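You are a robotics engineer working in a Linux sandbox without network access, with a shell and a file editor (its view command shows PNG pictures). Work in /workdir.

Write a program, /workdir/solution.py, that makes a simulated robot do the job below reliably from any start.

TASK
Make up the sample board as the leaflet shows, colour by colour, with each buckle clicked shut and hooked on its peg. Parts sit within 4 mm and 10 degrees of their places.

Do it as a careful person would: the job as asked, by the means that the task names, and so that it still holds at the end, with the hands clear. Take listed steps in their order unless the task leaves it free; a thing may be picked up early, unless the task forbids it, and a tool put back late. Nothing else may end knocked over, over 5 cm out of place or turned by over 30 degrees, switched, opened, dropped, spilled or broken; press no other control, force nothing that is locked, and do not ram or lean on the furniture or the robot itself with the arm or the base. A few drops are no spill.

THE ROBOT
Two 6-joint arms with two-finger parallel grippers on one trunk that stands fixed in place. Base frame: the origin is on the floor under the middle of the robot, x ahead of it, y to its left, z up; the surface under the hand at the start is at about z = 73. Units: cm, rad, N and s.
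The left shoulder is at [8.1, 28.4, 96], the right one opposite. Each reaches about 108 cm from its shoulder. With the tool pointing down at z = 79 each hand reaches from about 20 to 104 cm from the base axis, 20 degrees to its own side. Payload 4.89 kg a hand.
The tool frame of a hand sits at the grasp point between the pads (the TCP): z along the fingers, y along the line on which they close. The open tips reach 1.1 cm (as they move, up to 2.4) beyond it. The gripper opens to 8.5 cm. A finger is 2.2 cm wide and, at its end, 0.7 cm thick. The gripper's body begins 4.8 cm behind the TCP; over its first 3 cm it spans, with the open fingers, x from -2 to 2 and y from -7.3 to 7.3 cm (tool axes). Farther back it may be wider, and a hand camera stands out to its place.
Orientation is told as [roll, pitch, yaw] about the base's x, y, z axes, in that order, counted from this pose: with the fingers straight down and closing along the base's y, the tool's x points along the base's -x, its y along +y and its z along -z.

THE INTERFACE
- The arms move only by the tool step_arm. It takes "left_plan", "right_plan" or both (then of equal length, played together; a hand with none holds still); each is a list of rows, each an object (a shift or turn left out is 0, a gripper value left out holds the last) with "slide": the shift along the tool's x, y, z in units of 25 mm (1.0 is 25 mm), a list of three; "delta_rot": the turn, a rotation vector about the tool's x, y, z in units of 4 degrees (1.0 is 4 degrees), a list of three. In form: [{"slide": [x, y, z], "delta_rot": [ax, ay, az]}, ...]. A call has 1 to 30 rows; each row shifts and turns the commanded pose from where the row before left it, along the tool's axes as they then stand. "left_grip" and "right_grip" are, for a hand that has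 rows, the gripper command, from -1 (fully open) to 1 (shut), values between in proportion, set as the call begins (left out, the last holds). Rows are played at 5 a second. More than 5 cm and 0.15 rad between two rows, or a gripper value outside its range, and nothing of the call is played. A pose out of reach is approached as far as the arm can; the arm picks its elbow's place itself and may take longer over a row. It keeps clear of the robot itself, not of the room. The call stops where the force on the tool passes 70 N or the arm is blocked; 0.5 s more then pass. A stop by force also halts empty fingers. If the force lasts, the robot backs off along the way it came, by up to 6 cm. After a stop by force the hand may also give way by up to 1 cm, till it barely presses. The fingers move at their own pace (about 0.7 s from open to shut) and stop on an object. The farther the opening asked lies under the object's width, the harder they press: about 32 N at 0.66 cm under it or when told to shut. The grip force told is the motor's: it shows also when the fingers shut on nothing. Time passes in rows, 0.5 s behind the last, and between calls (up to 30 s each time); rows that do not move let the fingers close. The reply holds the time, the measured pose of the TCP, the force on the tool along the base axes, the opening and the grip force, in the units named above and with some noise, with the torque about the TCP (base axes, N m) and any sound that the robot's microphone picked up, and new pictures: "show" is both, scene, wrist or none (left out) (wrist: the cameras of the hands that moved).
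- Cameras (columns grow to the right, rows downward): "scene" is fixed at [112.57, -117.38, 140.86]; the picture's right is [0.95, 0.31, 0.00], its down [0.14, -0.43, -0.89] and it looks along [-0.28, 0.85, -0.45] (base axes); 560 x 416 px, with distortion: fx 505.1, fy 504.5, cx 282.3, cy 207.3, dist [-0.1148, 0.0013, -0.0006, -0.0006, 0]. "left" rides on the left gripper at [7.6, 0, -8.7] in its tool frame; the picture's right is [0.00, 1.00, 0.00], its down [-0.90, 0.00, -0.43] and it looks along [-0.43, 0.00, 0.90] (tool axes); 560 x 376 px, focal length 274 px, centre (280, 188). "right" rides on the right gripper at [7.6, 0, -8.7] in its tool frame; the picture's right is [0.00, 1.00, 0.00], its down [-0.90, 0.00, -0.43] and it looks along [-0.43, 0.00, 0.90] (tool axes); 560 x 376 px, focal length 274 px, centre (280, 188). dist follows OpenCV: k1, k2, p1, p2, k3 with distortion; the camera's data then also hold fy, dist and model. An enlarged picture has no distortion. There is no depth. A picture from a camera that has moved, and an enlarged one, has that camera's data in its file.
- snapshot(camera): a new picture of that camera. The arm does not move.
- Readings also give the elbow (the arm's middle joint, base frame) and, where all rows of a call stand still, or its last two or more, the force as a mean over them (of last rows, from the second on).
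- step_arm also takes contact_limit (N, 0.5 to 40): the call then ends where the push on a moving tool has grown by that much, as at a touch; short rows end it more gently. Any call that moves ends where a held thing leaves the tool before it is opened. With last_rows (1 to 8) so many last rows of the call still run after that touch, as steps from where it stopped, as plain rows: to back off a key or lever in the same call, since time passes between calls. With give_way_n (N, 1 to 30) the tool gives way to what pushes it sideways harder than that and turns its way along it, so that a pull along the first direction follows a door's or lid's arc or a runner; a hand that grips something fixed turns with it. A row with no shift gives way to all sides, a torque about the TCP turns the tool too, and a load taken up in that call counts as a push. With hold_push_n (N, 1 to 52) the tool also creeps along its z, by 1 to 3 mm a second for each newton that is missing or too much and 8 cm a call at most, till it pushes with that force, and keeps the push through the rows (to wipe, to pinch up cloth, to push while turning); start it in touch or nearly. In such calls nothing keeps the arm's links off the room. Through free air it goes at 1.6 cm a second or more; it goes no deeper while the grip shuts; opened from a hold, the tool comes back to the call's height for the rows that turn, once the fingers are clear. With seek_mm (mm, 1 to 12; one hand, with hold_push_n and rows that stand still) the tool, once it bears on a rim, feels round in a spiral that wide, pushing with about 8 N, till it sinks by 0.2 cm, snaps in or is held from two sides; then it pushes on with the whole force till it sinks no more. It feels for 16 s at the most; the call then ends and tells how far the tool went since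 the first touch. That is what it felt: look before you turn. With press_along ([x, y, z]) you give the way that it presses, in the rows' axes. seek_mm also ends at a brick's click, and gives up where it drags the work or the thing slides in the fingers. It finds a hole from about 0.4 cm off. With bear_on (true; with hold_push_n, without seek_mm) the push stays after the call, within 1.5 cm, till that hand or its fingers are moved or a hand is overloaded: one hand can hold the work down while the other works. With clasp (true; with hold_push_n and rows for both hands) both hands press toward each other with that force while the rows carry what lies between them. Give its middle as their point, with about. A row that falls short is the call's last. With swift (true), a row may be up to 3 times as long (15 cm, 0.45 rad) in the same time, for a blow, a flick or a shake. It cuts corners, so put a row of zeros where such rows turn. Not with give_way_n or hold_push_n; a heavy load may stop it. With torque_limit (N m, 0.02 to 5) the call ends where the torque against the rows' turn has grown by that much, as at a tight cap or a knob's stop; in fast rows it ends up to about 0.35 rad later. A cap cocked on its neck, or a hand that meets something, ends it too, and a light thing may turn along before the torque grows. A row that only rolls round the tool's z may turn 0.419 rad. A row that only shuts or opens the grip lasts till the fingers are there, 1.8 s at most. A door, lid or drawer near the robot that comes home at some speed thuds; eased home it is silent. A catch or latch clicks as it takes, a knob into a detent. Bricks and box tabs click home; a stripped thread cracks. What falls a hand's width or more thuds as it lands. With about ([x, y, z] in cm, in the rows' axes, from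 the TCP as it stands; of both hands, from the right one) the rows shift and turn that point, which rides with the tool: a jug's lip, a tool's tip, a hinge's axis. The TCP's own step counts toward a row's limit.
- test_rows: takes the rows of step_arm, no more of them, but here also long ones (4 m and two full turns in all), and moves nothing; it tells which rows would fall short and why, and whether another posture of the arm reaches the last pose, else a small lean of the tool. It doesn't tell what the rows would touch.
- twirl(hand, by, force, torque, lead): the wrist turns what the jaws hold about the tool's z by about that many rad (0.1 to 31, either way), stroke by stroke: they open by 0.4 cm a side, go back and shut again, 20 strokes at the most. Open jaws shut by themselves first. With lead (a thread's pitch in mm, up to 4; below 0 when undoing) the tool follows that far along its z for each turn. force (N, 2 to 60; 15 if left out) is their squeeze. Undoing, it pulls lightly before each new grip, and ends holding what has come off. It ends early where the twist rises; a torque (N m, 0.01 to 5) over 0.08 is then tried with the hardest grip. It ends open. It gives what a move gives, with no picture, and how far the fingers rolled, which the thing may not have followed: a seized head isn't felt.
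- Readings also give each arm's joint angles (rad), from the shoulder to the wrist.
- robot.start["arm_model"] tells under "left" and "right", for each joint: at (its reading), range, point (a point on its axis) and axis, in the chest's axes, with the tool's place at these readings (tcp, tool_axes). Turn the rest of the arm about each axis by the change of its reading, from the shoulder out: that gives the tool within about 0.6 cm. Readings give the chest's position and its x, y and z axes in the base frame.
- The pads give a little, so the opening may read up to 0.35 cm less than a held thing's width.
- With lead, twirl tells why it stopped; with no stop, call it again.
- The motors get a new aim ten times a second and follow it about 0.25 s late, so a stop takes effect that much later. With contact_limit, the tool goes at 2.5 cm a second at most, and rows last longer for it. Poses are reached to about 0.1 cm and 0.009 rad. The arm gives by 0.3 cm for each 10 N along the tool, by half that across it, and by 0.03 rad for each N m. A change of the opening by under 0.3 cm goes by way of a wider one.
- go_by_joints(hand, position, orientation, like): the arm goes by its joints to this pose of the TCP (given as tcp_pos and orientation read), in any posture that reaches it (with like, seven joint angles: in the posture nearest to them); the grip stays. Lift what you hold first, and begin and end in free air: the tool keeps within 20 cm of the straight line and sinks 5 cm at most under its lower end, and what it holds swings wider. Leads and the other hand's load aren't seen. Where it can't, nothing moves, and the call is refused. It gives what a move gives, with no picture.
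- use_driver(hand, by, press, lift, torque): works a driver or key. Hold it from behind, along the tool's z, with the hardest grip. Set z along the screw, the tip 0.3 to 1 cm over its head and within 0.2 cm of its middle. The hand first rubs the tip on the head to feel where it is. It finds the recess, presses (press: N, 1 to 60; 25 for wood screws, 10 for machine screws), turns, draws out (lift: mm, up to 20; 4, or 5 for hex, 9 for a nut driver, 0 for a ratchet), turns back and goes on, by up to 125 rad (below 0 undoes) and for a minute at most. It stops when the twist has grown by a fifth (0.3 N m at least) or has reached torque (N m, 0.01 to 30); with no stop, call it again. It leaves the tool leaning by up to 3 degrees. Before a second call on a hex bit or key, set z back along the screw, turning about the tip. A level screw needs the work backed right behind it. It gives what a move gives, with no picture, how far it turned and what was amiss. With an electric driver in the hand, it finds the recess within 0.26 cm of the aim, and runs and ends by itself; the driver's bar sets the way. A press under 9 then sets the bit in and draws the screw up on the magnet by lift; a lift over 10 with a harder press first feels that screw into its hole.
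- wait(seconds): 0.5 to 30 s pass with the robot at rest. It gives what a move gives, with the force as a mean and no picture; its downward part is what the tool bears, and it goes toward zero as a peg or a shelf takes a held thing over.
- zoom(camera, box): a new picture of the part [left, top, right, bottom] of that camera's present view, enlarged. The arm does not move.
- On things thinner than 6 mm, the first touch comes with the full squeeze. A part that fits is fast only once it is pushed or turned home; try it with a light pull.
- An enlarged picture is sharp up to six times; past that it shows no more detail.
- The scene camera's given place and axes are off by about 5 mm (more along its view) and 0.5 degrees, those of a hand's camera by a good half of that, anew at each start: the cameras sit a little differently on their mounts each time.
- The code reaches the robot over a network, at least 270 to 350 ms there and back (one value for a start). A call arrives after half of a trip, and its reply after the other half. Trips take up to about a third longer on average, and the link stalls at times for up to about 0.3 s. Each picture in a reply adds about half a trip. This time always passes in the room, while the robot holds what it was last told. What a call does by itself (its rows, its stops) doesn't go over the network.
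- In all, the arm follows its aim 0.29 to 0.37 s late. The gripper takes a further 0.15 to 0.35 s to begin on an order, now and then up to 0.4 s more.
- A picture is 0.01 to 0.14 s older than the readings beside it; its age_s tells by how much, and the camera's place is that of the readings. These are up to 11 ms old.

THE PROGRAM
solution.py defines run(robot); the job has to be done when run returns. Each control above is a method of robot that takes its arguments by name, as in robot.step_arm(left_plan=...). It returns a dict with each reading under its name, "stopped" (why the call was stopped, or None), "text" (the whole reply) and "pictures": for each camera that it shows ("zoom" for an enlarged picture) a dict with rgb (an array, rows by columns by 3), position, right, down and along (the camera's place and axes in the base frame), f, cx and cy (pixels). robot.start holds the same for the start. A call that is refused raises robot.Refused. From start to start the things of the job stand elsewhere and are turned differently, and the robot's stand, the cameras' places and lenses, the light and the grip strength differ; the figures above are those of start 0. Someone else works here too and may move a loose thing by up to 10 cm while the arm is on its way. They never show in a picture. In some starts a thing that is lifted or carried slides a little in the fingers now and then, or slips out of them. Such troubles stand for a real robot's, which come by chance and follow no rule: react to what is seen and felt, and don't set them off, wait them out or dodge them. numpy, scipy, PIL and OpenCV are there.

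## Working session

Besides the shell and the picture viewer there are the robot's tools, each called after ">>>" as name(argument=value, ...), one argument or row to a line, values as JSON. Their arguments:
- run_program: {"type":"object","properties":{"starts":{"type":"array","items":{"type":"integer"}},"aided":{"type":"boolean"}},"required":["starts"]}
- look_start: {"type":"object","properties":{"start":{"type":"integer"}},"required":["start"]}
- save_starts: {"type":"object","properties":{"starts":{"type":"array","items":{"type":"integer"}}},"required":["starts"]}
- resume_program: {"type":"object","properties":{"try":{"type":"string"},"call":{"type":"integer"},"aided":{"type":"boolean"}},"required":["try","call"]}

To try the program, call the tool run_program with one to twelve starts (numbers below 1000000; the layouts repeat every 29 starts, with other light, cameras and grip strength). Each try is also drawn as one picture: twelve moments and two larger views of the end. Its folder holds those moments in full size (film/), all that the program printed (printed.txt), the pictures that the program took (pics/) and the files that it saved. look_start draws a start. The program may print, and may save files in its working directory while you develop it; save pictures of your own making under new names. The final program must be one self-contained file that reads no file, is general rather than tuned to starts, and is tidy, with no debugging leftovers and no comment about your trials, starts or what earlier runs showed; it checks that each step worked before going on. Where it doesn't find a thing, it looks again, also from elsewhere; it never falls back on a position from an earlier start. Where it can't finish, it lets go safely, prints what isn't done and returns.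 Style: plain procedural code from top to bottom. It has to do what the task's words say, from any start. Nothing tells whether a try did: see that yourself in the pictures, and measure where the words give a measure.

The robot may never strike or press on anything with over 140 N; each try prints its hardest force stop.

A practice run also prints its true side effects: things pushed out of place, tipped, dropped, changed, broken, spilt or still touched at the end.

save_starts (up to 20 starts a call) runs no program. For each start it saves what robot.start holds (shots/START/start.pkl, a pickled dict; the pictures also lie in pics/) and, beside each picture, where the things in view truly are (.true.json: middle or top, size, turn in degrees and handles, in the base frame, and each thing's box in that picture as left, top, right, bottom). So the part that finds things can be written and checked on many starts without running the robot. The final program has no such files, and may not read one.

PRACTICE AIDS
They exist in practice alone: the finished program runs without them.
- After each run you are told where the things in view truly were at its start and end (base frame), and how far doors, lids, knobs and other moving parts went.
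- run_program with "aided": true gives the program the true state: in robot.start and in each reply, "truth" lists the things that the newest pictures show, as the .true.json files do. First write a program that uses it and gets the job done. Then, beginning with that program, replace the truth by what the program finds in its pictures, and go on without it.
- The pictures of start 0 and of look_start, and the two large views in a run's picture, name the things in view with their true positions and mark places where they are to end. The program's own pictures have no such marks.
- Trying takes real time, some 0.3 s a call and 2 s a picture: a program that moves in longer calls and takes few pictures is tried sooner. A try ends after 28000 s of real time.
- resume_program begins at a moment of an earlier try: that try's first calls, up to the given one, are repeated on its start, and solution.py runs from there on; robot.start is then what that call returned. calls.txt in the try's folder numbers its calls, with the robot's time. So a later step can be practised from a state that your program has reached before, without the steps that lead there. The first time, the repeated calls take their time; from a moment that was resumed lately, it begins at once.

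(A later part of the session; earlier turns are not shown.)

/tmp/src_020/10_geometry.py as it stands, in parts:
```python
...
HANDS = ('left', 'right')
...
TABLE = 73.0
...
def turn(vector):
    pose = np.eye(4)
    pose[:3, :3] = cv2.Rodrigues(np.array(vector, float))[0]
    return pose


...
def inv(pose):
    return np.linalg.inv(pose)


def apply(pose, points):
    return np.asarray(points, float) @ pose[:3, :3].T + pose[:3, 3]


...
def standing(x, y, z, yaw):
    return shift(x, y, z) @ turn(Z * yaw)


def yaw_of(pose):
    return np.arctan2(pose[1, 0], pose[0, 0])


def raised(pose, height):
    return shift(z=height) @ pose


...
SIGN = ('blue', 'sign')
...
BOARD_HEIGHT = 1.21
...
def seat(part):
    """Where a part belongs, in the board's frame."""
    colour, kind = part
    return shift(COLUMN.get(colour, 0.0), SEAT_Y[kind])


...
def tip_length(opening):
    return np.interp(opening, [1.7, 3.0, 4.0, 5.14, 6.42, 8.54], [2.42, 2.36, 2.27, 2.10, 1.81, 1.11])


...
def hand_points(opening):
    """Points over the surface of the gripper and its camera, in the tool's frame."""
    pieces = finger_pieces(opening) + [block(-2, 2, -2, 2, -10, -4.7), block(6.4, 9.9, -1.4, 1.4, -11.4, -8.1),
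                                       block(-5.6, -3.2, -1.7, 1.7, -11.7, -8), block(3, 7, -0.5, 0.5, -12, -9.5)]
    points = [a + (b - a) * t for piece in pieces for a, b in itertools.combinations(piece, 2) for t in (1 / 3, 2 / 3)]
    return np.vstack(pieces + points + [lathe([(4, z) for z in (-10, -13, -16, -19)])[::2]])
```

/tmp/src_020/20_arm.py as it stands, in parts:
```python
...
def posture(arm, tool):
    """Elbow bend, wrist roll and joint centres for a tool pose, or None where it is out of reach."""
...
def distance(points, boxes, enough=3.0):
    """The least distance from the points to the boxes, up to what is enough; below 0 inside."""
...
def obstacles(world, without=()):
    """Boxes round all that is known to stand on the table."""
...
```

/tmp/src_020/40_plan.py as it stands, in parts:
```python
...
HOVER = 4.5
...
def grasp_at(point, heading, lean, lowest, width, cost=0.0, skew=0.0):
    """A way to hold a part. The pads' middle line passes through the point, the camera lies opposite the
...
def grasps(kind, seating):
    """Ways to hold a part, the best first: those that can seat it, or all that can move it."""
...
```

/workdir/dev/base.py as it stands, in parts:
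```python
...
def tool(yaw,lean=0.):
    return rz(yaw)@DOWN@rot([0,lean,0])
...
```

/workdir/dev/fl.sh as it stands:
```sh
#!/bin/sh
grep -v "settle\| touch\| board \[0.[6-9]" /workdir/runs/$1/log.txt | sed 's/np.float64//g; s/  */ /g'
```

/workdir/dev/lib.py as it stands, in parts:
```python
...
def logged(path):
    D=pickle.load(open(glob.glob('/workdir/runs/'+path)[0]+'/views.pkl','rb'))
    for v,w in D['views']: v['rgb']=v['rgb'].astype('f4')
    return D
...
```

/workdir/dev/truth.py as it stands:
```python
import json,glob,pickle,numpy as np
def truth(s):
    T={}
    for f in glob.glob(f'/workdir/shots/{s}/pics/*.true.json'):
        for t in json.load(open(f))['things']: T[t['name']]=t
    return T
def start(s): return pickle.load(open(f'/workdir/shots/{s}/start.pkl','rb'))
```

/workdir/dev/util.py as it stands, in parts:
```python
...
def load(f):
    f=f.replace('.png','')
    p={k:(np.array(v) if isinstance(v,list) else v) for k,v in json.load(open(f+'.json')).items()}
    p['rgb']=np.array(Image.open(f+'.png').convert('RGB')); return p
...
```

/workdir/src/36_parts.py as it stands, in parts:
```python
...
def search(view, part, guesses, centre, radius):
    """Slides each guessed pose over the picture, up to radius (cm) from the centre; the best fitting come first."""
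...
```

View /tmp/a.png

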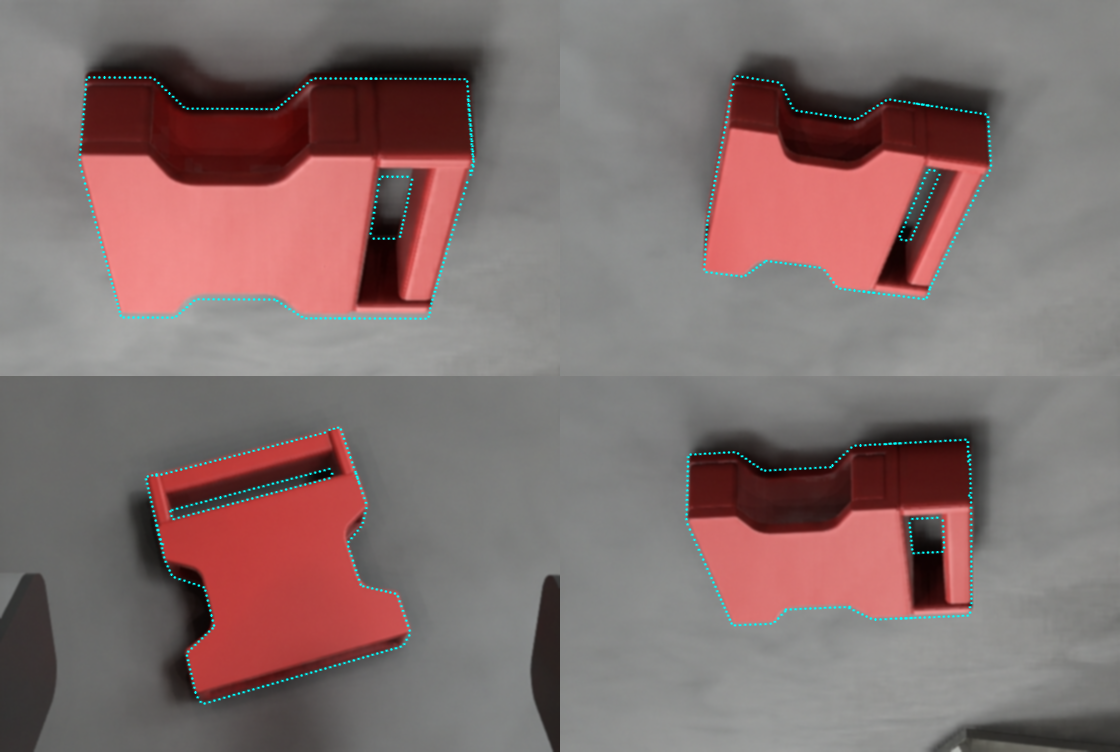

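```bash
cd /workdir && export OMP_NUM_THREADS=1 && cat > /tmp/t.py <<'E'
import sys,re; sys.path.insert(0,'/workdir/dev')
from lib import *
def bite(T,kind):
    ends=abs(T[1,1])>0.7; axis=0 if ends else 1
    spans={('socket',0):[(-2.1,2.1)],('socket',1):[(0.47,2.47),(-2.47,-1.61)],('clip',0):[(-.2,.2)],('clip',1):[(-2.96,-.32)]}[kind,axis]
    pad=np.mgrid[-1.05:1.1:0.1,0:1,-2.95:0:0.1].reshape(3,-1).T+Z*tip_length(5 if ends else 4.6)
    P=apply(T,pad); a=P[P[:,2]<1.3,axis]
    return 'E' if ends else 'S',round(0.01*sum(np.sum((l<a)&(a<h)) for l,h in spans),2),round(P[:,2].min(),2),round(a.mean(),1),round(np.degrees(np.arcsin(min(abs(T[0,1]),abs(T[1,1])))))
for run in sorted(glob.glob('/workdir/runs/020_*')):
    L=open(run+'/log.txt').read().split('\n'); D=pickle.load(open(run+'/views.pkl','rb')); out=[]
    for i,l in enumerate(L):
        m=re.search(r"PLAN \('(\w+) (socket|clip)'.*lean (\d+)",l)
        if m:
            for j in range(i+1,i+6):
                k=re.search(r' v(\d+)  part',L[j])
                if k: break
            if not k: continue
            v,w=D['views'][int(k[1])]; P=w['parts'][m[1],m[2]]; T=inv(P)@raised(v['tool'],-HOVER)
            b=bite(T,m[2]); bad=[x for x in L[j+1:j+12] if 'TROUBLE' in x or 'PLAN' in x][:1]
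            bad=bad and 'TROUBLE' in bad[0] and bad[0].split('TROUBLE')[1][-22:]
            if b[1]<1.3 or bad or b[0]=='E' or b[4]>4: out.append('%s %s L%s %s %s'%(m[1],m[2],m[3],' '.join(map(str,b)),bad or ''))
    print(run[-7:],*out,sep='\n    ')
D=logged('020_start19'); v,w=D['views'][65]
boxes=obstacles(w,(SIGN,'slab'))
for h in HANDS:
  for way in grasps('sign',True)[:130:10]:
    for flip in (0,1):
        T=w['board']@seat(SIGN)@turn(Z*np.pi*flip)@way['tool']; st=posture(w['arms'][h],T); pts=hand_points(1.3)
        if st is None: print(h,'unreach',end='; '); continue
        pl=apply(T,pts); bk=pts[:,2]<-4
        print(h,round(np.degrees(np.arcsin(T[1,2]))),'roll %.1f bend %.2f fing %.2f bulky %.2f joints %.2f'%(st['roll'],st['bend'],distance(pl[~bk],boxes),distance(pl[bk],boxes,3.6)-.6,distance(st['joints'],boxes,9.5)-6.5))
E
python3 /tmp/t.py 2>&1 | awk '!s[$0]++'
```

```text
start10
    red socket L45 S 0.55 0.39 0.6 16 
    red socket L15 S 1.57 0.33 1.5 0 otherwise than thought
    green socket L45 E 0.42 0.42 -2.1 0 
    red clip L30 S 1.04 0.41 -1.1 0 
    yellow clip L30 E 0.26 0.23 -0.4 0 
start11
    green socket L45 S 0.42 0.33 -2.6 0 
    red socket L40 E 0.0 0.8 -2.6 0 lose on the red socket
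    red socket L50 S 0.0 0.73 -3.1 16 lose on the red socket
start12
    green socket L40 S 0.31 0.42 -1.4 0 
    red socket L40 E 0.04 0.72 -2.5 0 lose on the red socket
    red socket L40 E 0.57 0.23 -2.2 0 
    black clip L40 S 0.77 0.39 -2.6 0 
start14
    green socket L35 S 0.47 0.42 0.5 0 
    red socket L35 S 0.18 0.34 -1.1 0 
    red clip L40 S 0.85 0.43 -2.3 0  not go into its place
    red clip L40 S 1.17 0.21 -2.5 0 
    black clip L40 S 1.1 0.19 -2.6 0 
    yellow clip L35 S 0.91 0.39 -2.4 0 
start15
    yellow socket L15 S 1.25 0.36 1.0 0 
    red socket L35 S 0.39 0.47 0.5 0 
    green socket L35 S 0.5 0.4 0.5 0 
    red clip L40 S 0.78 0.42 -2.5 0 
start17
    green socket L45 S 0.49 0.32 0.4 0 
    red socket L40 S 0.33 0.17 -1.2 0 
    yellow clip L40 S 1.29 0.1 -2.5 0 
start19
    black socket L25 S 1.22 0.36 1.2 0 
    yellow socket L35 S 0.59 0.3 -2.3 0 
    green clip L35 S 0.71 0.39 -2.7 0 
_start2
    red socket L30 S 1.13 0.23 0.9 0 
start27
    green socket L50 S 0.29 0.48 -1.5 0 
_start6
    green socket L30 S 0.93 0.3 0.8 0 
    red socket L30 E 1.49 0.23 -0.5 0 
    black clip L10 E 0.41 0.17 -0.0 0 
_start8
    red socket L40 S 0.2 0.43 -1.3 0 
    green socket L45 E 0.16 0.45 -2.4 0 
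_start9
    red socket L50 S 0.47 0.32 -1.6 0 
    green socket L50 S 0.41 0.39 -1.6 0 
    black clip L35 S 0.81 0.48 -2.3 0 
left unreach; left unreach; left unreach; left unreach; left unreach; left unreach; left unreach; left unreach; left unreach; left unreach; left unreach; left unreach; left unreach; left unreach; left unreach; left unreach; left unreach; left unreach; left unreach; left unreach; left unreach; left unreach; left unreach; left unreach; left unreach; left unreach; right unreach; right unreach; right unreach; right unreach; right unreach; right unreach; right unreach; right unreach; right unreach; right unreach; right unreach; right unreach; right unreach; right unreach; right unreach; right unreach; right unreach; right unreach; right unreach; right unreach; right unreach; right unreach; right unreach; right unreach; right unreach; right unreach; 
```

```bash
cd /workdir && export OMP_NUM_THREADS=1 && cat > /tmp/t.py <<'E'
import sys,re; sys.path.insert(0,'/workdir/dev')
from lib import *
D=logged('020_start19'); v,w=D['views'][65]
print(w['arms']); print((w['board']@seat(SIGN))[:3,3]); print(start(19)['arm_model']['right'])
boxes=obstacles(w,(SIGN,'slab'))
def slack(arm,tool):
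    along = tool[:3, 2]; wrist = tool[:3, 3] - arm['tool'] * along
    dx, dy = (wrist - arm['base'])[:2]
    heading = np.arctan2(dy, dx) - np.arcsin(arm['side'] / np.hypot(dx, dy))
    hinge = np.array([-np.sin(heading), np.cos(heading), 0])
    link = np.cross(along, hinge) / np.sqrt(1 - (along @ hinge) ** 2)
    end = wrist - arm['wrist'] * link - arm['side'] * hinge - arm['base']
    return arm['upper']+arm['fore']-np.linalg.norm(end), along@hinge
for h in HANDS:
  for x in (-5,0,5):
    out=[]
    for lean in range(-80,81,10):
        T=w['board']@seat(SIGN)@grasp_at((x,0,5),0,np.radians(lean),3.3,.4)['tool']
        out.append('%d:%.1f/%.1f'%(lean,slack(w['arms'][h],T)[0],slack(w['arms'][h],raised(T,HOVER))[0]))
    print(h,x,*out)
E
python3 /tmp/t.py; dev/fl.sh 018_start19 | grep -i "sign\|HANDOVER" | cut -c1-200 | head
```

```text
{'left': {'base': array([ 6.01, 42.  , 95.99]), 'side': np.float64(-13.409209000000002), 'upper': np.float64(42.49677678692105), 'fore': np.float64(39.1948604775627), 'wrist': np.float64(10.006390000000005), 'tool': np.float64(24.209074000000008)}, 'right': {'base': array([  6.01, -42.  ,  95.99]), 'side': np.float64(13.393704), 'upper': np.float64(42.50299024108475), 'fore': np.float64(39.20155818055049), 'wrist': np.float64(10.002663000000005), 'tool': np.float64(24.200000000000003)}}
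[ 95.81  -11.736  74.21 ]
{'at': [0.14347, 0.29636, 0.0, 1.45735, 1.75388, 1.5708, 0.14347], 'range': [[-2.96706, 2.96706], [-1.65806, 1.95477], [0.0, 0.0], [0.03491, 2.86234], [-1.15192, 4.76475], [-2.96706, 2.96706], [-3.05433, 3.05433]], 'point': [[6.0, -42.0, 0.0], [4.03, -28.34, 0.0], [4.03, -28.34, 0.0], [18.19, -39.53, 40.65], [56.34, -34.02, 33.51], [54.52, -21.45, 33.51], [64.42, -20.02, 23.51]], 'axis': [[0.0, 0.0, 1.0], [-0.1431, 0.9897, 0.0], [0.0, 0.0, 0.0], [-0.1431, 0.9897, 0.0], [0.1431, -0.9897, 0.0], [-0.9897, -0.1431, 0.0], [0.0, 0.0, -1.0]], 'slides': [False, False, False, False, False, False, False], 'tcp': [64.42, -20.02, 9.31], 'tool_axes': [[-1.0, 0.0, 0.0], [0.0, 1.0, 0.0], [0.0, 0.0, -1.0]]}
left -5 -80:-30.7/-30.7 -70:-28.6/-28.7 -60:-25.9/-26.1 -50:-23.1/-23.4 -40:-20.3/-20.7 -30:-17.6/-18.1 -20:-14.8/-15.4 -10:-12.2/-12.7 0:-9.6/-10.1 10:-7.1/-7.6 20:-4.9/-5.3 30:-2.9/-3.2 40:-1.3/-1.5 50:-0.3/-0.2 60:0.0/0.4 70:-0.9/-0.3 80:-4.9/-3.9
left 0 -80:-34.3/-34.3 -70:-32.3/-32.4 -60:-29.6/-29.8 -50:-26.7/-27.0 -40:-23.8/-24.2 -30:-20.9/-21.4 -20:-18.0/-18.5 -10:-15.2/-15.7 0:-12.4/-12.9 10:-9.9/-10.3 20:-7.5/-7.9 30:-5.4/-5.7 40:-3.7/-3.8 50:-2.6/-2.5 60:-2.4/-2.0 70:-3.5/-2.9 80:-7.7/-6.7
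left 5 -80:-38.0/-38.0 -70:-36.1/-36.2 -60:-33.3/-33.5 -50:-30.3/-30.6 -40:-27.3/-27.7 -30:-24.3/-24.8 -20:-21.3/-21.8 -10:-18.4/-18.9 0:-15.5/-16.0 10:-12.8/-13.2 20:-10.3/-10.6 30:-8.1/-8.3 40:-6.3/-6.4 50:-5.2/-5.1 60:-5.0/-4.6 70:-6.3/-5.6 80:-10.5/-9.6
right -5 -80:-1.3/-1.0 -70:-0.2/0.0 -60:0.2/0.2 -50:0.2/0.0 -40:-0.2/-0.5 -30:-0.8/-1.2 -20:-1.6/-2.1 -10:-2.6/-3.1 0:-3.8/-4.3 10:-5.1/-5.7 20:-6.6/-7.1 30:-8.1/-8.5 40:-9.7/-10.0 50:-11.3/-11.6 60:-13.1/-13.3 70:-15.3/-15.3 80:-17.8/-17.7
right 0 -80:-2.2/-2.0 -70:-0.5/-0.3 -60:0.2/0.2 -50:0.4/0.2 -40:0.2/-0.1 -30:-0.2/-0.6 -20:-0.8/-1.3 -10:-1.6/-2.1 0:-2.5/-3.1 10:-3.6/-4.2 20:-4.8/-5.4 30:-6.2/-6.6 40:-7.5/-7.9 50:-9.0/-9.2 60:-10.6/-10.7 70:-12.6/-12.6 80:-15.1/-15.0
right 5 -80:-3.3/-3.2 -70:-1.1/-1.1 -60:-0.2/-0.2 -50:0.3/0.0 -40:0.3/0.0 -30:0.2/-0.3 -20:-0.2/-0.7 -10:-0.7/-1.3 0:-1.5/-2.0 10:-2.3/-2.9 20:-3.4/-3.9 30:-4.4/-4.9 40:-5.6/-6.0 50:-6.9/-7.1 60:-8.3/-8.4 70:-10.0/-10.0 80:-12.4/-12.3
 148.3 c60 v17 scan ['blue sign', 'yellow socket']
1383.1 c717 v152 confirm blue sign [0.58] err [-0.04 0.04 -0. ] yaw 1 tilt 0/0
1383.1 c717 v152 PLAN ('blue sign', 'left', 'cost 0.5 lean 0', False, True) 3.7s
1407.3 c724 v153 part blue sign [0.77] moved [0. 0.] err [-0.04 0.03 -0. ] yaw -0 tilt 0/0
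1470.3 c750 v156 TROUBLE check_grip the blue sign is not seen in the fingers
1477.6 c756 v158 TROUBLE check_grip the blue sign is not seen in the fingers
1485.0 c762 v160 TROUBLE check_grip the blue sign is not seen in the fingers
1492.3 c768 v162 TROUBLE check_grip the blue sign is not seen in the fingers
1499.6 c774 v164 TROUBLE check_grip the blue sign is not seen in the fingers
1507.0 c780 v166 TROUBLE check_grip the blue sign is not seen in the fingers
```

```bash
cd /workdir && for s in 17 9 14 15 10 6; do echo "== $s"; dev/fl.sh 020_start$s | grep -B8 -A3 "TROUBLE" | grep -v "PLAN.*XXX" | cut -c1-170 | awk '!s[$0]++'; done | head -210
```

```text
== 17
 212.3 c90 v21 part yellow socket [0.88, 0.35, 0.56] moved [ 0.06 -0.07] err [-0.02 -0.07 0.05] yaw -0 tilt 90/0
 229.5 c98 v22 grip err [-0.08 0.03 0.32] yaw 0 tilt 95/0
 236.8 c101 v22 lower 1.07
 246.8 c107 v22 lower 1.3
 256.0 c112 v22 lower 0.51
 261.5 c115 v22 lower 1.32
 268.8 c119 v22 lower 1.12
 270.4 c120 v22 fit_in False [-0.02 -0.52 1.52]
 272.7 c121 v22 TROUBLE seat_part the yellow socket does not go into its place
 290.0 c128 v22 PLAN ('yellow socket', 'right', 'cost 0.1 lean 5', False) 0.2s
 300.6 c133 v23 part yellow socket [0.94] moved [-0.04 -0.13] err [0.02 0.04 0.05] yaw 0 tilt 90/0
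 324.2 c142 v24 grip err [ 0.06 0.04 -0.01] yaw -0 tilt 90/0
--
 603.2 c259 v38 part black clip [0.82] moved [-0.02 0. ] err [ 0. -0.05 0.05] yaw -0 tilt 90/0
 618.5 c266 v39 grip err [-0.04 0.09 -0.04] yaw -1 tilt 90/0
 635.0 c272 v39 push_in True [-0.15 0. 0.1 ] [-2.9 1.1 -0.4]
 641.7 c277 v40 part black clip [0.83] moved [-0.01 0.14] err [ 0.04 -0.03 0.06] yaw 1 tilt 90/0
 641.7 c277 v40 UNSEATED black clip [-0.1 -0.1] -0.5
 641.7 c277 v40 PINCH black right y -1.47 lean 0
 657.0 c285 v41 ! heard: snap [array([-0.9, 3.1, 2.5])]
 660.7 c286 v41 fingers 7.77 13.5 [-2.8 1.4 3.2]
 667.7 c291 v42 TROUBLE check_part the black clip is not where it should be
 674.9 c294 v43 scan ['black clip err [-0.03 0.03 -0.04] yaw 0 tilt 90/0']
 689.8 c300 v45 confirm black clip [0.82, 0.88, 'A0.89'] err [-0.07 -0. -0.04] yaw 0 tilt 90/0
 689.8 c300 v45 PLAN ('red clip', 'left', 'cost 1.0 lean 15', False) 0.2s
== 9
 203.0 c94 v24 part black socket [0.94] moved [0.05 0.03] err [ 0.03 -0.04 0.05] yaw 0 tilt 90/0
 221.1 c102 v25 grip err [ 0. -0.04 0.23] yaw 0 tilt 95/0
 231.7 c107 v25 lower 0.48
 236.9 c110 v25 lower 1.26
 244.6 c114 v25 lower 0.46
 251.5 c118 v25 lower 1.28
 257.2 c121 v25 lower 1.09
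 258.8 c122 v25 fit_in False [ 0.03 -0.55 1.51]
 261.2 c123 v25 TROUBLE seat_part the black socket does not go into its place
 275.9 c129 v25 PLAN ('black socket', 'right', 'cost 0.2 lean 15', False) 0.1s
 286.5 c134 v26 part black socket [0.85] moved [0.03 0.05] err [0.04 0.02 0.05] yaw 0 tilt 90/0
 306.0 c143 v27 grip err [-0.04 0.09 -0.01] yaw -0 tilt 90/0
--
 923.6 c441 v69 lower 1.53
 936.4 c448 v69 lower 0.61
 943.9 c452 v69 lower 0.58
 946.9 c454 v69 lower 1.62
 952.2 c457 v69 lower 1.54
 956.1 c459 v69 lower 1.72
 961.7 c462 v69 lower 1.57
 963.3 c463 v69 fit_in False [0.68 0.01 1.84]
 965.8 c464 v69 TROUBLE seat_part the blue sign does not go into its place
1010.3 c479 v71 confirm blue sign [0.52, 0.71, 'A0.81'] err [-0.07 0.04 -0.09] yaw -0 tilt 0/1
1010.3 c479 v71 PLAN ('blue sign', 'right', 'cost 0.4 lean 25', False) 0.1s
1021.0 c484 v72 part blue sign [0.75] moved [0.02 0.01] err [-0.04 0.04 -0.09] yaw -0 tilt 0/1
== 14
 333.5 c159 v29 lower 1.03
 343.1 c164 v29 fit_in True [ 0.03 -0.14 -0.01]
 350.0 c169 v30 part red socket [0.81] moved [-0.01 -0.07] err [ 0.01 -0.06 0.06] yaw -0 tilt 90/0
 350.0 c169 v30 SEATED red socket [ 0.05 -0.06] 0.0
 350.0 c169 v30 PLAN ('red clip', 'right', 'cost 0.6 lean 40', False) 0.6s
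 358.2 c174 v31 part red clip [0.9] moved [-0.1 -0.02] err [-0.09 -0.08 0.05] yaw -0 tilt 90/0
 376.4 c183 v32 grip err [-0.13 -0.05 -0.06] yaw -0 tilt 90/0
 399.4 c195 v32 push_in False [ 0.05 -3.83 0.09] [-0.5 -0.5 0.8]
 401.7 c196 v32 TROUBLE seat_part the red clip does not go into its place
 431.0 c210 v34 confirm red socket [0.85, 0.46, 0.54, 0.79, 0.54, 0.57, 'A0.87'] err [-0.01 -0.04 0.06] yaw -0 tilt 90/0
 431.0 c210 v34 PLAN ('red clip', 'right', 'cost 0.6 lean 40', False) 0.6s
 440.1 c215 v35 part red clip [0.91] moved [ 0.01 -0.04] err [ 0.01 -0.16 0.05] yaw 0 tilt 90/0
--
 524.3 c260 v40 part black clip [0.89] moved [0.02 0.07] err [0. 0.01 0.05] yaw -0 tilt 90/0
 543.0 c270 v41 grip err [-0. -0.01 -0.02] yaw 0 tilt 90/0
 564.5 c280 v41 push_in True [0.06 0.11 0.27] [-2.7 -2.1 -0.3]
 570.8 c285 v42 part black clip [0.88] moved [-0.12 -0.12] err [ 0.01 -0.02 0.06] yaw -1 tilt 90/0
 570.8 c285 v42 UNSEATED black clip [ 0. -0.17] -0.5
 570.8 c285 v42 PINCH black right y -1.51 lean 5
 588.2 c294 v43 ! heard: snap [array([0.8, 0.4, 2.4])]
 591.7 c295 v43 fingers 7.71 12.8 [-0.3 -0.2 2.4]
 598.0 c300 v44 TROUBLE check_part the black clip is not where it should be
 602.8 c303 v45 scan ['black clip err [-0.02 -0.01 0.06] yaw -0 tilt 90/0']
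 617.2 c309 v47 confirm black clip [0.84, 0.82, 'A0.85'] err [-0.02 -0.04 0.06] yaw -0 tilt 90/0
 617.2 c309 v47 PLAN ('yellow clip', 'right', 'cost 0.7 lean 35', False) 0.3s
 816.3 c407 v62 part yellow toggle [0.98] moved [-0.06 -0.02] err [-0.01 -0.07 -0. ] yaw 1 tilt 0/0
 836.6 c417 v63 grip err [0.03 0. 0. ] yaw 2 tilt 1/0
 845.0 c421 v63 lower 0.59
 855.5 c427 v63 lower 0.64
 865.7 c433 v63 lower 0.66
 873.0 c437 v63 lower 0.72
 878.5 c440 v63 lower 0.74
 880.0 c441 v63 fit_in False [-0.22 0.25 1.42]
 882.4 c442 v63 TROUBLE seat_part the yellow toggle does not go into its place
 909.0 c455 v65 confirm yellow toggle [0.97, 0.97] err [ 0.02 0.1 -0. ] yaw -1 tilt 0/0
 909.0 c455 v65 PLAN ('yellow toggle', 'right', 'cost 0.6 lean 10', False) 3.0s
 919.3 c460 v66 part yellow toggle [0.94] moved [ 0.06 -0.07] err [ 0.08 0.03 -0. ] yaw -1 tilt 0/0
1018.6 c513 v72 part black toggle [0.97] moved [ 0.02 -0.07] err [ 0.05 -0.02 -0. ] yaw -0 tilt 0/0
1037.5 c523 v73 grip err [-0.03 -0.04 0.04] yaw 0 tilt 0/0
1045.1 c526 v73 lower 0.62
1050.6 c529 v73 lower 0.69
1057.7 c533 v73 lower 0.65
1063.2 c536 v73 lower 0.79
1075.0 c543 v73 lower 0.65
1076.5 c544 v73 fit_in False [-0.24 0.02 1.52]
1078.9 c545 v73 TROUBLE seat_part the black toggle does not go into its place
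1105.2 c558 v75 confirm black toggle [0.96, 0.99] err [-0. 0.08 -0. ] yaw 0 tilt 0/0
1105.2 c558 v75 PLAN ('black toggle', 'right', 'cost 0.9 lean 20', False) 1.0s
1114.0 c563 v76 part black toggle [0.93] moved [ 0.05 -0.03] err [ 0.05 0.05 -0. ] yaw 0 tilt 0/0
== 15
 211.2 c90 v20 part yellow socket [0.94, 0.55, 0.65] moved [-0.1 -0.06] err [-0.04 -0.03 0.05] yaw 0 tilt 90/0
 230.4 c99 v21 grip err [-0.07 0.01 0. ] yaw 0 tilt 90/0
 239.2 c103 v21 lower 0.89
 251.4 c110 v21 lower 1.11
 260.5 c115 v21 lower 0.9
 267.6 c119 v21 lower 1.1
 275.1 c123 v21 lower 0.98
 276.7 c124 v21 fit_in False [ 0.04 -0.58 1.56]
 279.1 c125 v21 TROUBLE seat_part the yellow socket does not go into its place
 295.6 c132 v21 PLAN ('yellow socket', 'right', 'cost 0.0 lean 0', False) 0.1s
 302.2 c137 v22 part yellow socket [0.93] moved [-0.05 -0.09] err [-0.04 -0.11 0.05] yaw 0 tilt 90/0
 321.6 c146 v23 grip err [-0.04 -0.03 0.03] yaw 0 tilt 90/0
 330.2 c150 v23 lower 0.9
 337.0 c154 v23 lower 1.1
 342.5 c157 v23 lower 0.99
 349.9 c161 v23 lower 1.07
 357.4 c165 v23 lower 0.98
 359.1 c166 v23 fit_in False [ 0.13 -0.63 1.5 ]
 361.5 c167 v23 TROUBLE seat_part the yellow socket does not go into its place
 378.0 c174 v23 PLAN ('yellow socket', 'right', 'cost 0.0 lean 0', False) 0.1s
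 383.8 c179 v24 part yellow socket [0.92] moved [0.11 0.08] err [ 0.02 -0.03 0.05] yaw 0 tilt 90/0
 403.4 c188 v25 grip err [-0.01 -0.05 -0.03] yaw 0 tilt 90/0
--
 996.8 c484 v63 part black toggle [0.95] moved [ 0.02 -0.01] err [-0. 0.03 -0. ] yaw 0 tilt 0/0
1013.0 c491 v64 grip err [ 0.02 -0.04 0.07] yaw 0 tilt 0/0
1025.8 c497 v64 lower 0.68
1031.5 c500 v64 lower 0.67
1043.8 c507 v64 lower 0.69
1053.1 c512 v64 lower 0.6
1060.6 c516 v64 lower 0.63
1062.2 c517 v64 fit_in False [-0.17 0.01 1.59]
1064.7 c518 v64 TROUBLE seat_part the black toggle does not go into its place
1087.5 c528 v65 confirm black toggle [0.93] err [-0.01 0.03 -0. ] yaw 1 tilt 0/0
1087.5 c528 v65 PLAN ('black toggle', 'right', 'cost 0.3 lean 0', False) 0.6s
1099.1 c533 v66 part black toggle [0.95] moved [-0.01 -0. ] err [-0.02 0.02 -0. ] yaw 1 tilt 0/0
== 10
 235.0 c105 v22 fit_in True [-0. 0. -0.03]
 241.2 c110 v23 part yellow socket [0.76] moved [-0.05 -0.02] err [-0.05 -0.03 0.06] yaw -0 tilt 90/0
 241.2 c110 v23 SEATED yellow socket [0.03 0.05] -0.1
 241.2 c110 v23 PLAN ('red socket', 'right', 'cost 2.5 lean 45', array([65.66, 9.97])) 0.8s
 245.2 c112 v23 fingers 7.24 0.0 [ 0.9 -0.1 1.1]
 255.1 c116 v24 part red socket [0.88, 0.43, 0.51] moved [0.08 0.05] err [0.04 0.04 0.05] yaw -0 tilt 90/0
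 285.7 c129 v24 PLAN ('red socket', 'right', 'cost 0.4 lean 15', False) 0.1s
 293.0 c134 v25 part red socket [0.89] moved [0.61 0.2 ] err [ 0.06 -0.02 0.05] yaw 0 tilt 90/0
 293.0 c134 v25 TROUBLE pick the red socket lies otherwise than thought
 293.0 c134 v25 PLAN ('red socket', 'right', 'cost 0.4 lean 15', False) 0.1s
 299.0 c139 v26 part red socket [0.88] moved [-0. -0.01] err [ 0.06 -0.02 0.05] yaw 0 tilt 90/0
 321.9 c148 v27 grip err [ 0.03 -0.02 -0.01] yaw 0 tilt 90/0
--
 742.6 c347 v48 ! heard: snap [array([ 1.9, 3.2, -0.2])]
 745.3 c347 v48 push_in True [0.03 0.2 0.12] [ 1.9 3.2 -0.2]
 751.5 c352 v49 part yellow clip [0.77] moved [-0.1 -0.03] err [-0.09 -0.07 -0.04] yaw 0 tilt 90/0
 751.5 c352 v49 SEATED yellow clip [0.06 0.09] 0.2
 763.2 c358 v51 confirm red toggle [0.98, 0.97] err [ 0.03 0.14 -0. ] yaw 0 tilt 0/0
 769.2 c361 v52 confirm yellow toggle [1.0] err [ 0.12 -0.01 -0. ] yaw 0 tilt 0/0
 774.5 c364 v53 confirm green toggle [0.96] err [ 0.07 0.05 -0. ] yaw -0 tilt 0/0
 774.5 c364 v53 PLAN ('green toggle', 'right', 'cost 0.3 lean 0', False) 1.4s
 783.9 c369 v54 TROUBLE check_part the green toggle is not where it should be
 788.0 c372 v55 scan ['green toggle err [-0.03 -0.03 -0. ] yaw -69 tilt 0/0']
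 792.0 c375 v56 confirm green toggle [0.96] err [ 0.04 0. -0. ] yaw 0 tilt 0/0
 792.0 c375 v56 PLAN ('green toggle', 'right', 'cost 0.3 lean 0', False) 1.5s
== 6
 745.8 c355 v58 lower 0.63
 754.1 c359 v58 fit_in True [-0.05 0.08 -0. ]
 763.7 c365 v59 confirm green toggle [0.98] err [0. 0.11 0.01] yaw -1 tilt 0/0
 763.7 c365 v59 SEATED green toggle [-0. 0.14] -0.6
 774.6 c369 v60 confirm blue sign [0.57] err [-0.08 -0.05 -0. ] yaw 0 tilt 0/0
 774.6 c369 v60 PLAN ('blue sign', 'left', 'cost 0.1 lean 5', False) 0.0s
 784.5 c374 v61 part blue sign [0.78] moved [0.03 0.01] err [-0.04 -0.05 -0. ] yaw 0 tilt 0/0
 793.9 c379 v61 ! stopped in row 7 (left hand): the held thing left the tool; the commanded pose is now the measured one [array([ 0.3, -0.4, 0.1])]
 796.5 c379 v61 TROUBLE follow stopped in row 7 (left hand): the held thing left the tool; the commanded pose is now the measured one
 802.5 c383 v62 scan ['blue sign err [ 0.04 0.02 -0. ] yaw 0 tilt 0/0']
 816.0 c389 v64 confirm blue sign [0.63, 0.61, 'A0.78'] err [ 0.08 -0.06 -0.18] yaw 0 tilt 0/1
 816.0 c389 v64 PLAN ('blue sign', 'left', 'cost 0.1 lean 5', False) 0.0s
```

```bash
cd /workdir && export OMP_NUM_THREADS=1 && sed -n '/211.2 c90/,/279.1/p' runs/020_start15/log.txt | cut -c1-250 | sed 's/np.float64//g; s/  */ /g'; sed -n '/1018.6 c513/,/1078.9/p' runs/020_start14/log.txt | cut -c1-250| sed 's/np.float64//g; s/  */ /g'; cat > /tmp/t.py <<'E'
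import sys,re; sys.path.insert(0,'/workdir/dev')
from lib import *
for run,idx in (('020_start15',(21,23,25,64,67)),('020_start14',(32,63,67,73,77)),('020_start9',(69,))):
    D=logged(run)
    for i in idx:
        v,w=D['views'][i]; w2=D['views'][i+1][1]; b=v['truth'].get('sample board')
        if not b: print(run,i,'no truth'); continue
        B=standing(*b['centre'][:2],TABLE+BOARD_HEIGHT,np.radians(b['yaw']))
        print(run,i,w['held'][v['hand']][0],'before',(inv(B)@w['board'])[:2,3],'after',(inv(B)@w2['board'])[:2,3],np.degrees(yaw_of(inv(B)@w2['board'])).round(2),w['mounts'][v['hand']])
E
python3 /tmp/t.py
```

```text
 211.2 c90 v20 part yellow socket [0.94, 0.55, 0.65] moved [-0.1 -0.06] err [-0.04 -0.03 0.05] yaw 0 tilt 90/0
 228.2 c98 v21 board [0.75] [0.02 0.04] -0.01
 230.4 c99 v21 grip err [-0.07 0.01 0. ] yaw 0 tilt 90/0
 236.9 c103 v21 ! stopped in row 7 (right hand): touch [array([-0.5, -0.5, 0.1])]
 239.2 c103 v21 lower 0.89
 249.4 c109 v21 settle 0.07 [-0.06 0.04 -0.05] [-0.09 0.02 0.03] [ 0.11 -0.1 -0.07] [-0.01 0.08 0.04] [ 0.05 -0.02 -0.1 ]
 249.4 c110 v21 ! stopped in row 6 (right hand): touch [array([ 0.2, -0.4, 1. ])]
 251.4 c110 v21 lower 1.11
 258.3 c115 v21 ! stopped in row 7 (right hand): touch [array([ 0.8, 0.7, -0.5])]
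 260.5 c115 v21 lower 0.9
 265.7 c119 v21 ! stopped in row 5 (right hand): touch [array([0.7, 0.1, 0.9])]
 267.6 c119 v21 lower 1.1
 273.0 c123 v21 ! stopped in row 6 (right hand): touch [array([-0.4, 0.1, 0.8])]
 275.1 c123 v21 lower 0.98
 276.7 c124 v21 fit_in False [ 0.04 -0.58 1.56]
 279.1 c125 v21 TROUBLE seat_part the yellow socket does not go into its place
1018.6 c513 v72 part black toggle [0.97] moved [ 0.02 -0.07] err [ 0.05 -0.02 -0. ] yaw -0 tilt 0/0
1037.5 c523 v73 board [0.73] [ 0.02 -0.06] -0.07
1037.5 c523 v73 grip err [-0.03 -0.04 0.04] yaw 0 tilt 0/0
1042.7 c526 v73 ! stopped in row 8 (right hand): touch [array([ 1.2, 1.2, -0.9])]
1045.1 c526 v73 lower 0.62
1048.3 c529 v73 ! stopped in row 8 (right hand): touch [array([1.1, 0.1, 1. ])]
1050.6 c529 v73 lower 0.69
1055.5 c533 v73 ! stopped in row 7 (right hand): touch [array([-0.6, 0.7, 0.2])]
1057.7 c533 v73 lower 0.65
1060.9 c536 v73 ! stopped in row 7 (right hand): touch [array([0.6, 0.4, 1.3])]
1063.2 c536 v73 lower 0.79
1072.6 c542 v73 settle 0.07 [ 0.04 0.12 -0.03] [ 0.04 -0.08 -0.03] [-0.08 0.02 -0.02] [ 0.11 0.02 -0.02] [-0.05 0.01 -0. ]
1072.6 c543 v73 ! stopped in row 8 (right hand): touch [array([ 0.7, -0.3, 0.7])]
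1075.0 c543 v73 lower 0.65
1076.5 c544 v73 fit_in False [-0.24 0.02 1.52]
1078.9 c545 v73 TROUBLE seat_part the black toggle does not go into its place
020_start15 21 ('yellow', 'socket') before [ 0.053 -0.098] after [ 0.072 -0.062] 0.36 [-0.046 -0.208 -0.549  0.002 -0.002 -0.004]
020_start15 23 ('yellow', 'socket') before [ 0.072 -0.062] after [ 0.038 -0.083] 0.33 [-0.046 -0.208 -0.549  0.002 -0.002 -0.004]
020_start15 25 ('yellow', 'socket') before [ 0.038 -0.083] after [ 0.04  -0.091] 0.31 [-0.046 -0.208 -0.549  0.002 -0.002 -0.004]
020_start15 64 ('black', 'toggle') before [-0.009 -0.093] after [-0.004 -0.101] 0.25 [-0.046 -0.208 -0.549  0.002 -0.002 -0.004]
020_start15 67 ('black', 'toggle') before [ 0.046 -0.014] after [ 0.067 -0.049] 0.14 [-0.046 -0.208 -0.549  0.002 -0.002 -0.004]
020_start14 32 ('red', 'clip') before [ 0.059 -0.057] after [ 0.028 -0.053] -0.01 [ 0.275 -0.181 -0.269  0.002 -0.    -0.001]
020_start14 63 ('yellow', 'toggle') before [ 0.053 -0.021] after [ 0.077 -0.031] -0.14 [ 0.275 -0.181 -0.269  0.002 -0.    -0.001]
020_start14 67 ('yellow', 'toggle') before [ 0.077 -0.031] after [ 0.067 -0.032] -0.15 [ 0.275 -0.181 -0.269  0.002 -0.    -0.001]
020_start14 73 ('black', 'toggle') before [ 0.056 -0.042] after [ 0.075 -0.099] -0.05 [ 0.275 -0.181 -0.269  0.002 -0.    -0.001]
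020_start14 77 ('black', 'toggle') before [ 0.075 -0.099] after [ 0.079 -0.099] 0.02 [ 0.275 -0.181 -0.269  0.002 -0.    -0.001]
020_start9 69 ('blue', 'sign') before [-0.033  0.012] after [ 0.013 -0.026] 0.09 [ 0.054 -0.026  0.313 -0.002  0.001 -0.001]
```

```bash
cd /workdir && sed -n '/358.2 c174/,/SEATED red clip/p' runs/020_start14/log.txt | cut -c1-200 | sed 's/np.float64//g; s/  */ /g'; echo; sed -n '/confirm blue sign/,/TROUBLE/p' runs/020_start9/log.txt | head -32 | cut -c1-200| sed 's/np.float64//g; s/  */ /g'; echo; grep -h "fit_in\|lower" runs/020_*/log.txt | awk '/lower/{n++} /fit_in/{c[n" "$5]++; n=0} END{for(k in c) print k, c[k]}' | sort -n; grep -h "grip err" runs/020_*/log.txt | grep -v "tilt 90/0\|tilt 0/0\|tilt 1/0\|tilt 89/0\|tilt 91/0\|tilt 0/1\|tilt 1/1"
```

```text
 358.2 c174 v31 part red clip [0.9] moved [-0.1 -0.02] err [-0.09 -0.08 0.05] yaw -0 tilt 90/0
 374.4 c182 v32 board [0.85] [-0.03 0. ] 0.15
 376.4 c183 v32 grip err [-0.13 -0.05 -0.06] yaw -0 tilt 90/0
 384.2 c187 v32 ! stopped in row 2 (right hand): touch [array([0. , 0.8, 2.6])]
 395.4 c194 v32 ! stopped in row 4 (right hand): touch [array([0.3, 1.1, 1.3])]
 399.4 c195 v32 push_in False [ 0.05 -3.83 0.09] [-0.5 -0.5 0.8]
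 401.7 c196 v32 TROUBLE seat_part the red clip does not go into its place
 410.2 c201 v32 ! stopped in row 12 (right hand): touch [array([-0.2, 0.3, -0.1])]
 431.0 c210 v34 confirm red socket [0.85, 0.46, 0.54, 0.79, 0.54, 0.57, 'A0.87'] err [-0.01 -0.04 0.06] yaw -0 tilt 90/0
 431.0 c210 v34 PLAN ('red clip', 'right', 'cost 0.6 lean 40', False) 0.6s
 440.1 c215 v35 part red clip [0.91] moved [ 0.01 -0.04] err [ 0.01 -0.16 0.05] yaw 0 tilt 90/0
 460.7 c226 v36 board [0.84] [ 0.01 -0.01] -0.15
 460.7 c226 v36 grip err [-0.11 -0.03 0.01] yaw 0 tilt 90/0
 465.9 c229 v36 ! stopped in row 11 (right hand): touch [array([-0.8, 0.3, 0.4])]
 478.0 c233 v36 push_in True [0.01 0.03 0.14] [-1.6 -1.1 0. ]
 484.2 c238 v37 board [0.81] [-0.02 0.08] -0.37
 484.2 c238 v37 part red clip [0.8] moved [-0.11 -0.2 ] err [-0.03 -0.14 0.06] yaw -0 tilt 90/0
 484.2 c238 v37 UNSEATED red clip [ 0.07 -0.21] -0.7

 878.0 c418 v67 confirm blue sign [0.78] err [-0.03 -0.01 -0. ] yaw 0 tilt 0/0
 878.0 c418 v67 PLAN ('blue sign', 'left', 'cost 0.3 lean 25', False) 0.1s
 888.4 c423 v68 part blue sign [0.77] moved [-0.01 0.01] err [-0.04 0.01 -0. ] yaw 0 tilt 0/0
 902.9 c430 v69 board [0.88] [ 0.05 -0.04] -0.09
 905.0 c431 v69 grip err [-0.03 0.05 0.53] yaw 0 tilt 1/0
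 909.8 c434 v69 ! stopped in row 3 (left hand): touch [array([-0.2, 0.8, 0.4])]
 911.3 c434 v69 lower 1.37
 914.7 c437 v69 ! stopped in row 9 (left hand): touch [array([ 2. , -1. , 1.1])]
 917.2 c437 v69 lower 0.56
 922.2 c441 v69 ! stopped in row 3 (left hand): touch [array([-0.2, -0.5, 2.3])]
 923.6 c441 v69 lower 1.53
 933.6 c447 v69 settle 0.07 [-0.01 0. 0.1 ] [ 0.03 0.02 -0.22] [-0.03 0.06 -0.08] [ 0.05 -0.07 0.18] [-0. -0.04 0.15]
 933.6 c448 v69 ! stopped in row 10 (left hand): touch [array([2.7, 1.2, 1. ])]
 936.4 c448 v69 lower 0.61
 941.4 c452 v69 ! stopped in row 8 (left hand): touch [array([-0.7, -0.8, 0.6])]
 943.9 c452 v69 lower 0.58
 945.5 c454 v69 ! stopped in row 3 (left hand): touch [array([-0.8, -1.7, 0.1])]
 946.9 c454 v69 lower 1.62
 950.7 c457 v69 ! stopped in row 4 (left hand): touch [array([-0.8, -0.1, 1.6])]
 952.2 c457 v69 lower 1.54
 953.9 c459 v69 ! stopped in row 7 (left hand): touch [array([0.8, 0. , 0.4])]
 956.1 c459 v69 lower 1.72
 960.1 c462 v69 ! stopped in row 4 (left hand): touch [array([ 0.6, -0.1, 1.4])]
 961.7 c462 v69 lower 1.57
 963.3 c463 v69 fit_in False [0.68 0.01 1.84]
 965.8 c464 v69 TROUBLE seat_part the blue sign does not go into its place
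1010.3 c479 v71 confirm blue sign [0.52, 0.71, 'A0.81'] err [-0.07 0.04 -0.09] yaw -0 tilt 0/1
1010.3 c479 v71 PLAN ('blue sign', 'right', 'cost 0.4 lean 25', False) 0.1s
1021.0 c484 v72 part blue sign [0.75] moved [0.02 0.01] err [-0.04 0.04 -0.09] yaw -0 tilt 0/1
1041.0 c492 v73 board [0.93] [-0.06 0. ] 0.04
1043.1 c493 v73 grip err [-0.01 -0. -0.16] yaw -0 tilt 1/0
1047.9 c496 v73 ! stopped in row 10 (right hand): touch [array([-0.2, -0.1, 0.2])]

 True 1
0 True 90
1 True 10
2 True 3
4 True 2
5 False 7
9 False 1
 458.6 c210 v34  grip err [0.02 0.01 0.05] yaw -1 tilt 90/1
 207.2 c97 v22  grip err [-0.02 -0.04 -0.03] yaw 0 tilt 90/1
 645.1 c322 v49  grip err [-0.03  0.01  0.04] yaw 0 tilt 88/0
 229.5 c98 v22  grip err [-0.08  0.03  0.32] yaw 0 tilt 95/0
 383.6 c165 v27  grip err [0.09 0.01 0.23] yaw -0 tilt 94/0
 255.0 c116 v25  grip err [-0.06 -0.03  0.05] yaw 0 tilt 88/0
 221.1 c102 v25  grip err [ 0.   -0.04  0.23] yaw 0 tilt 95/0
```

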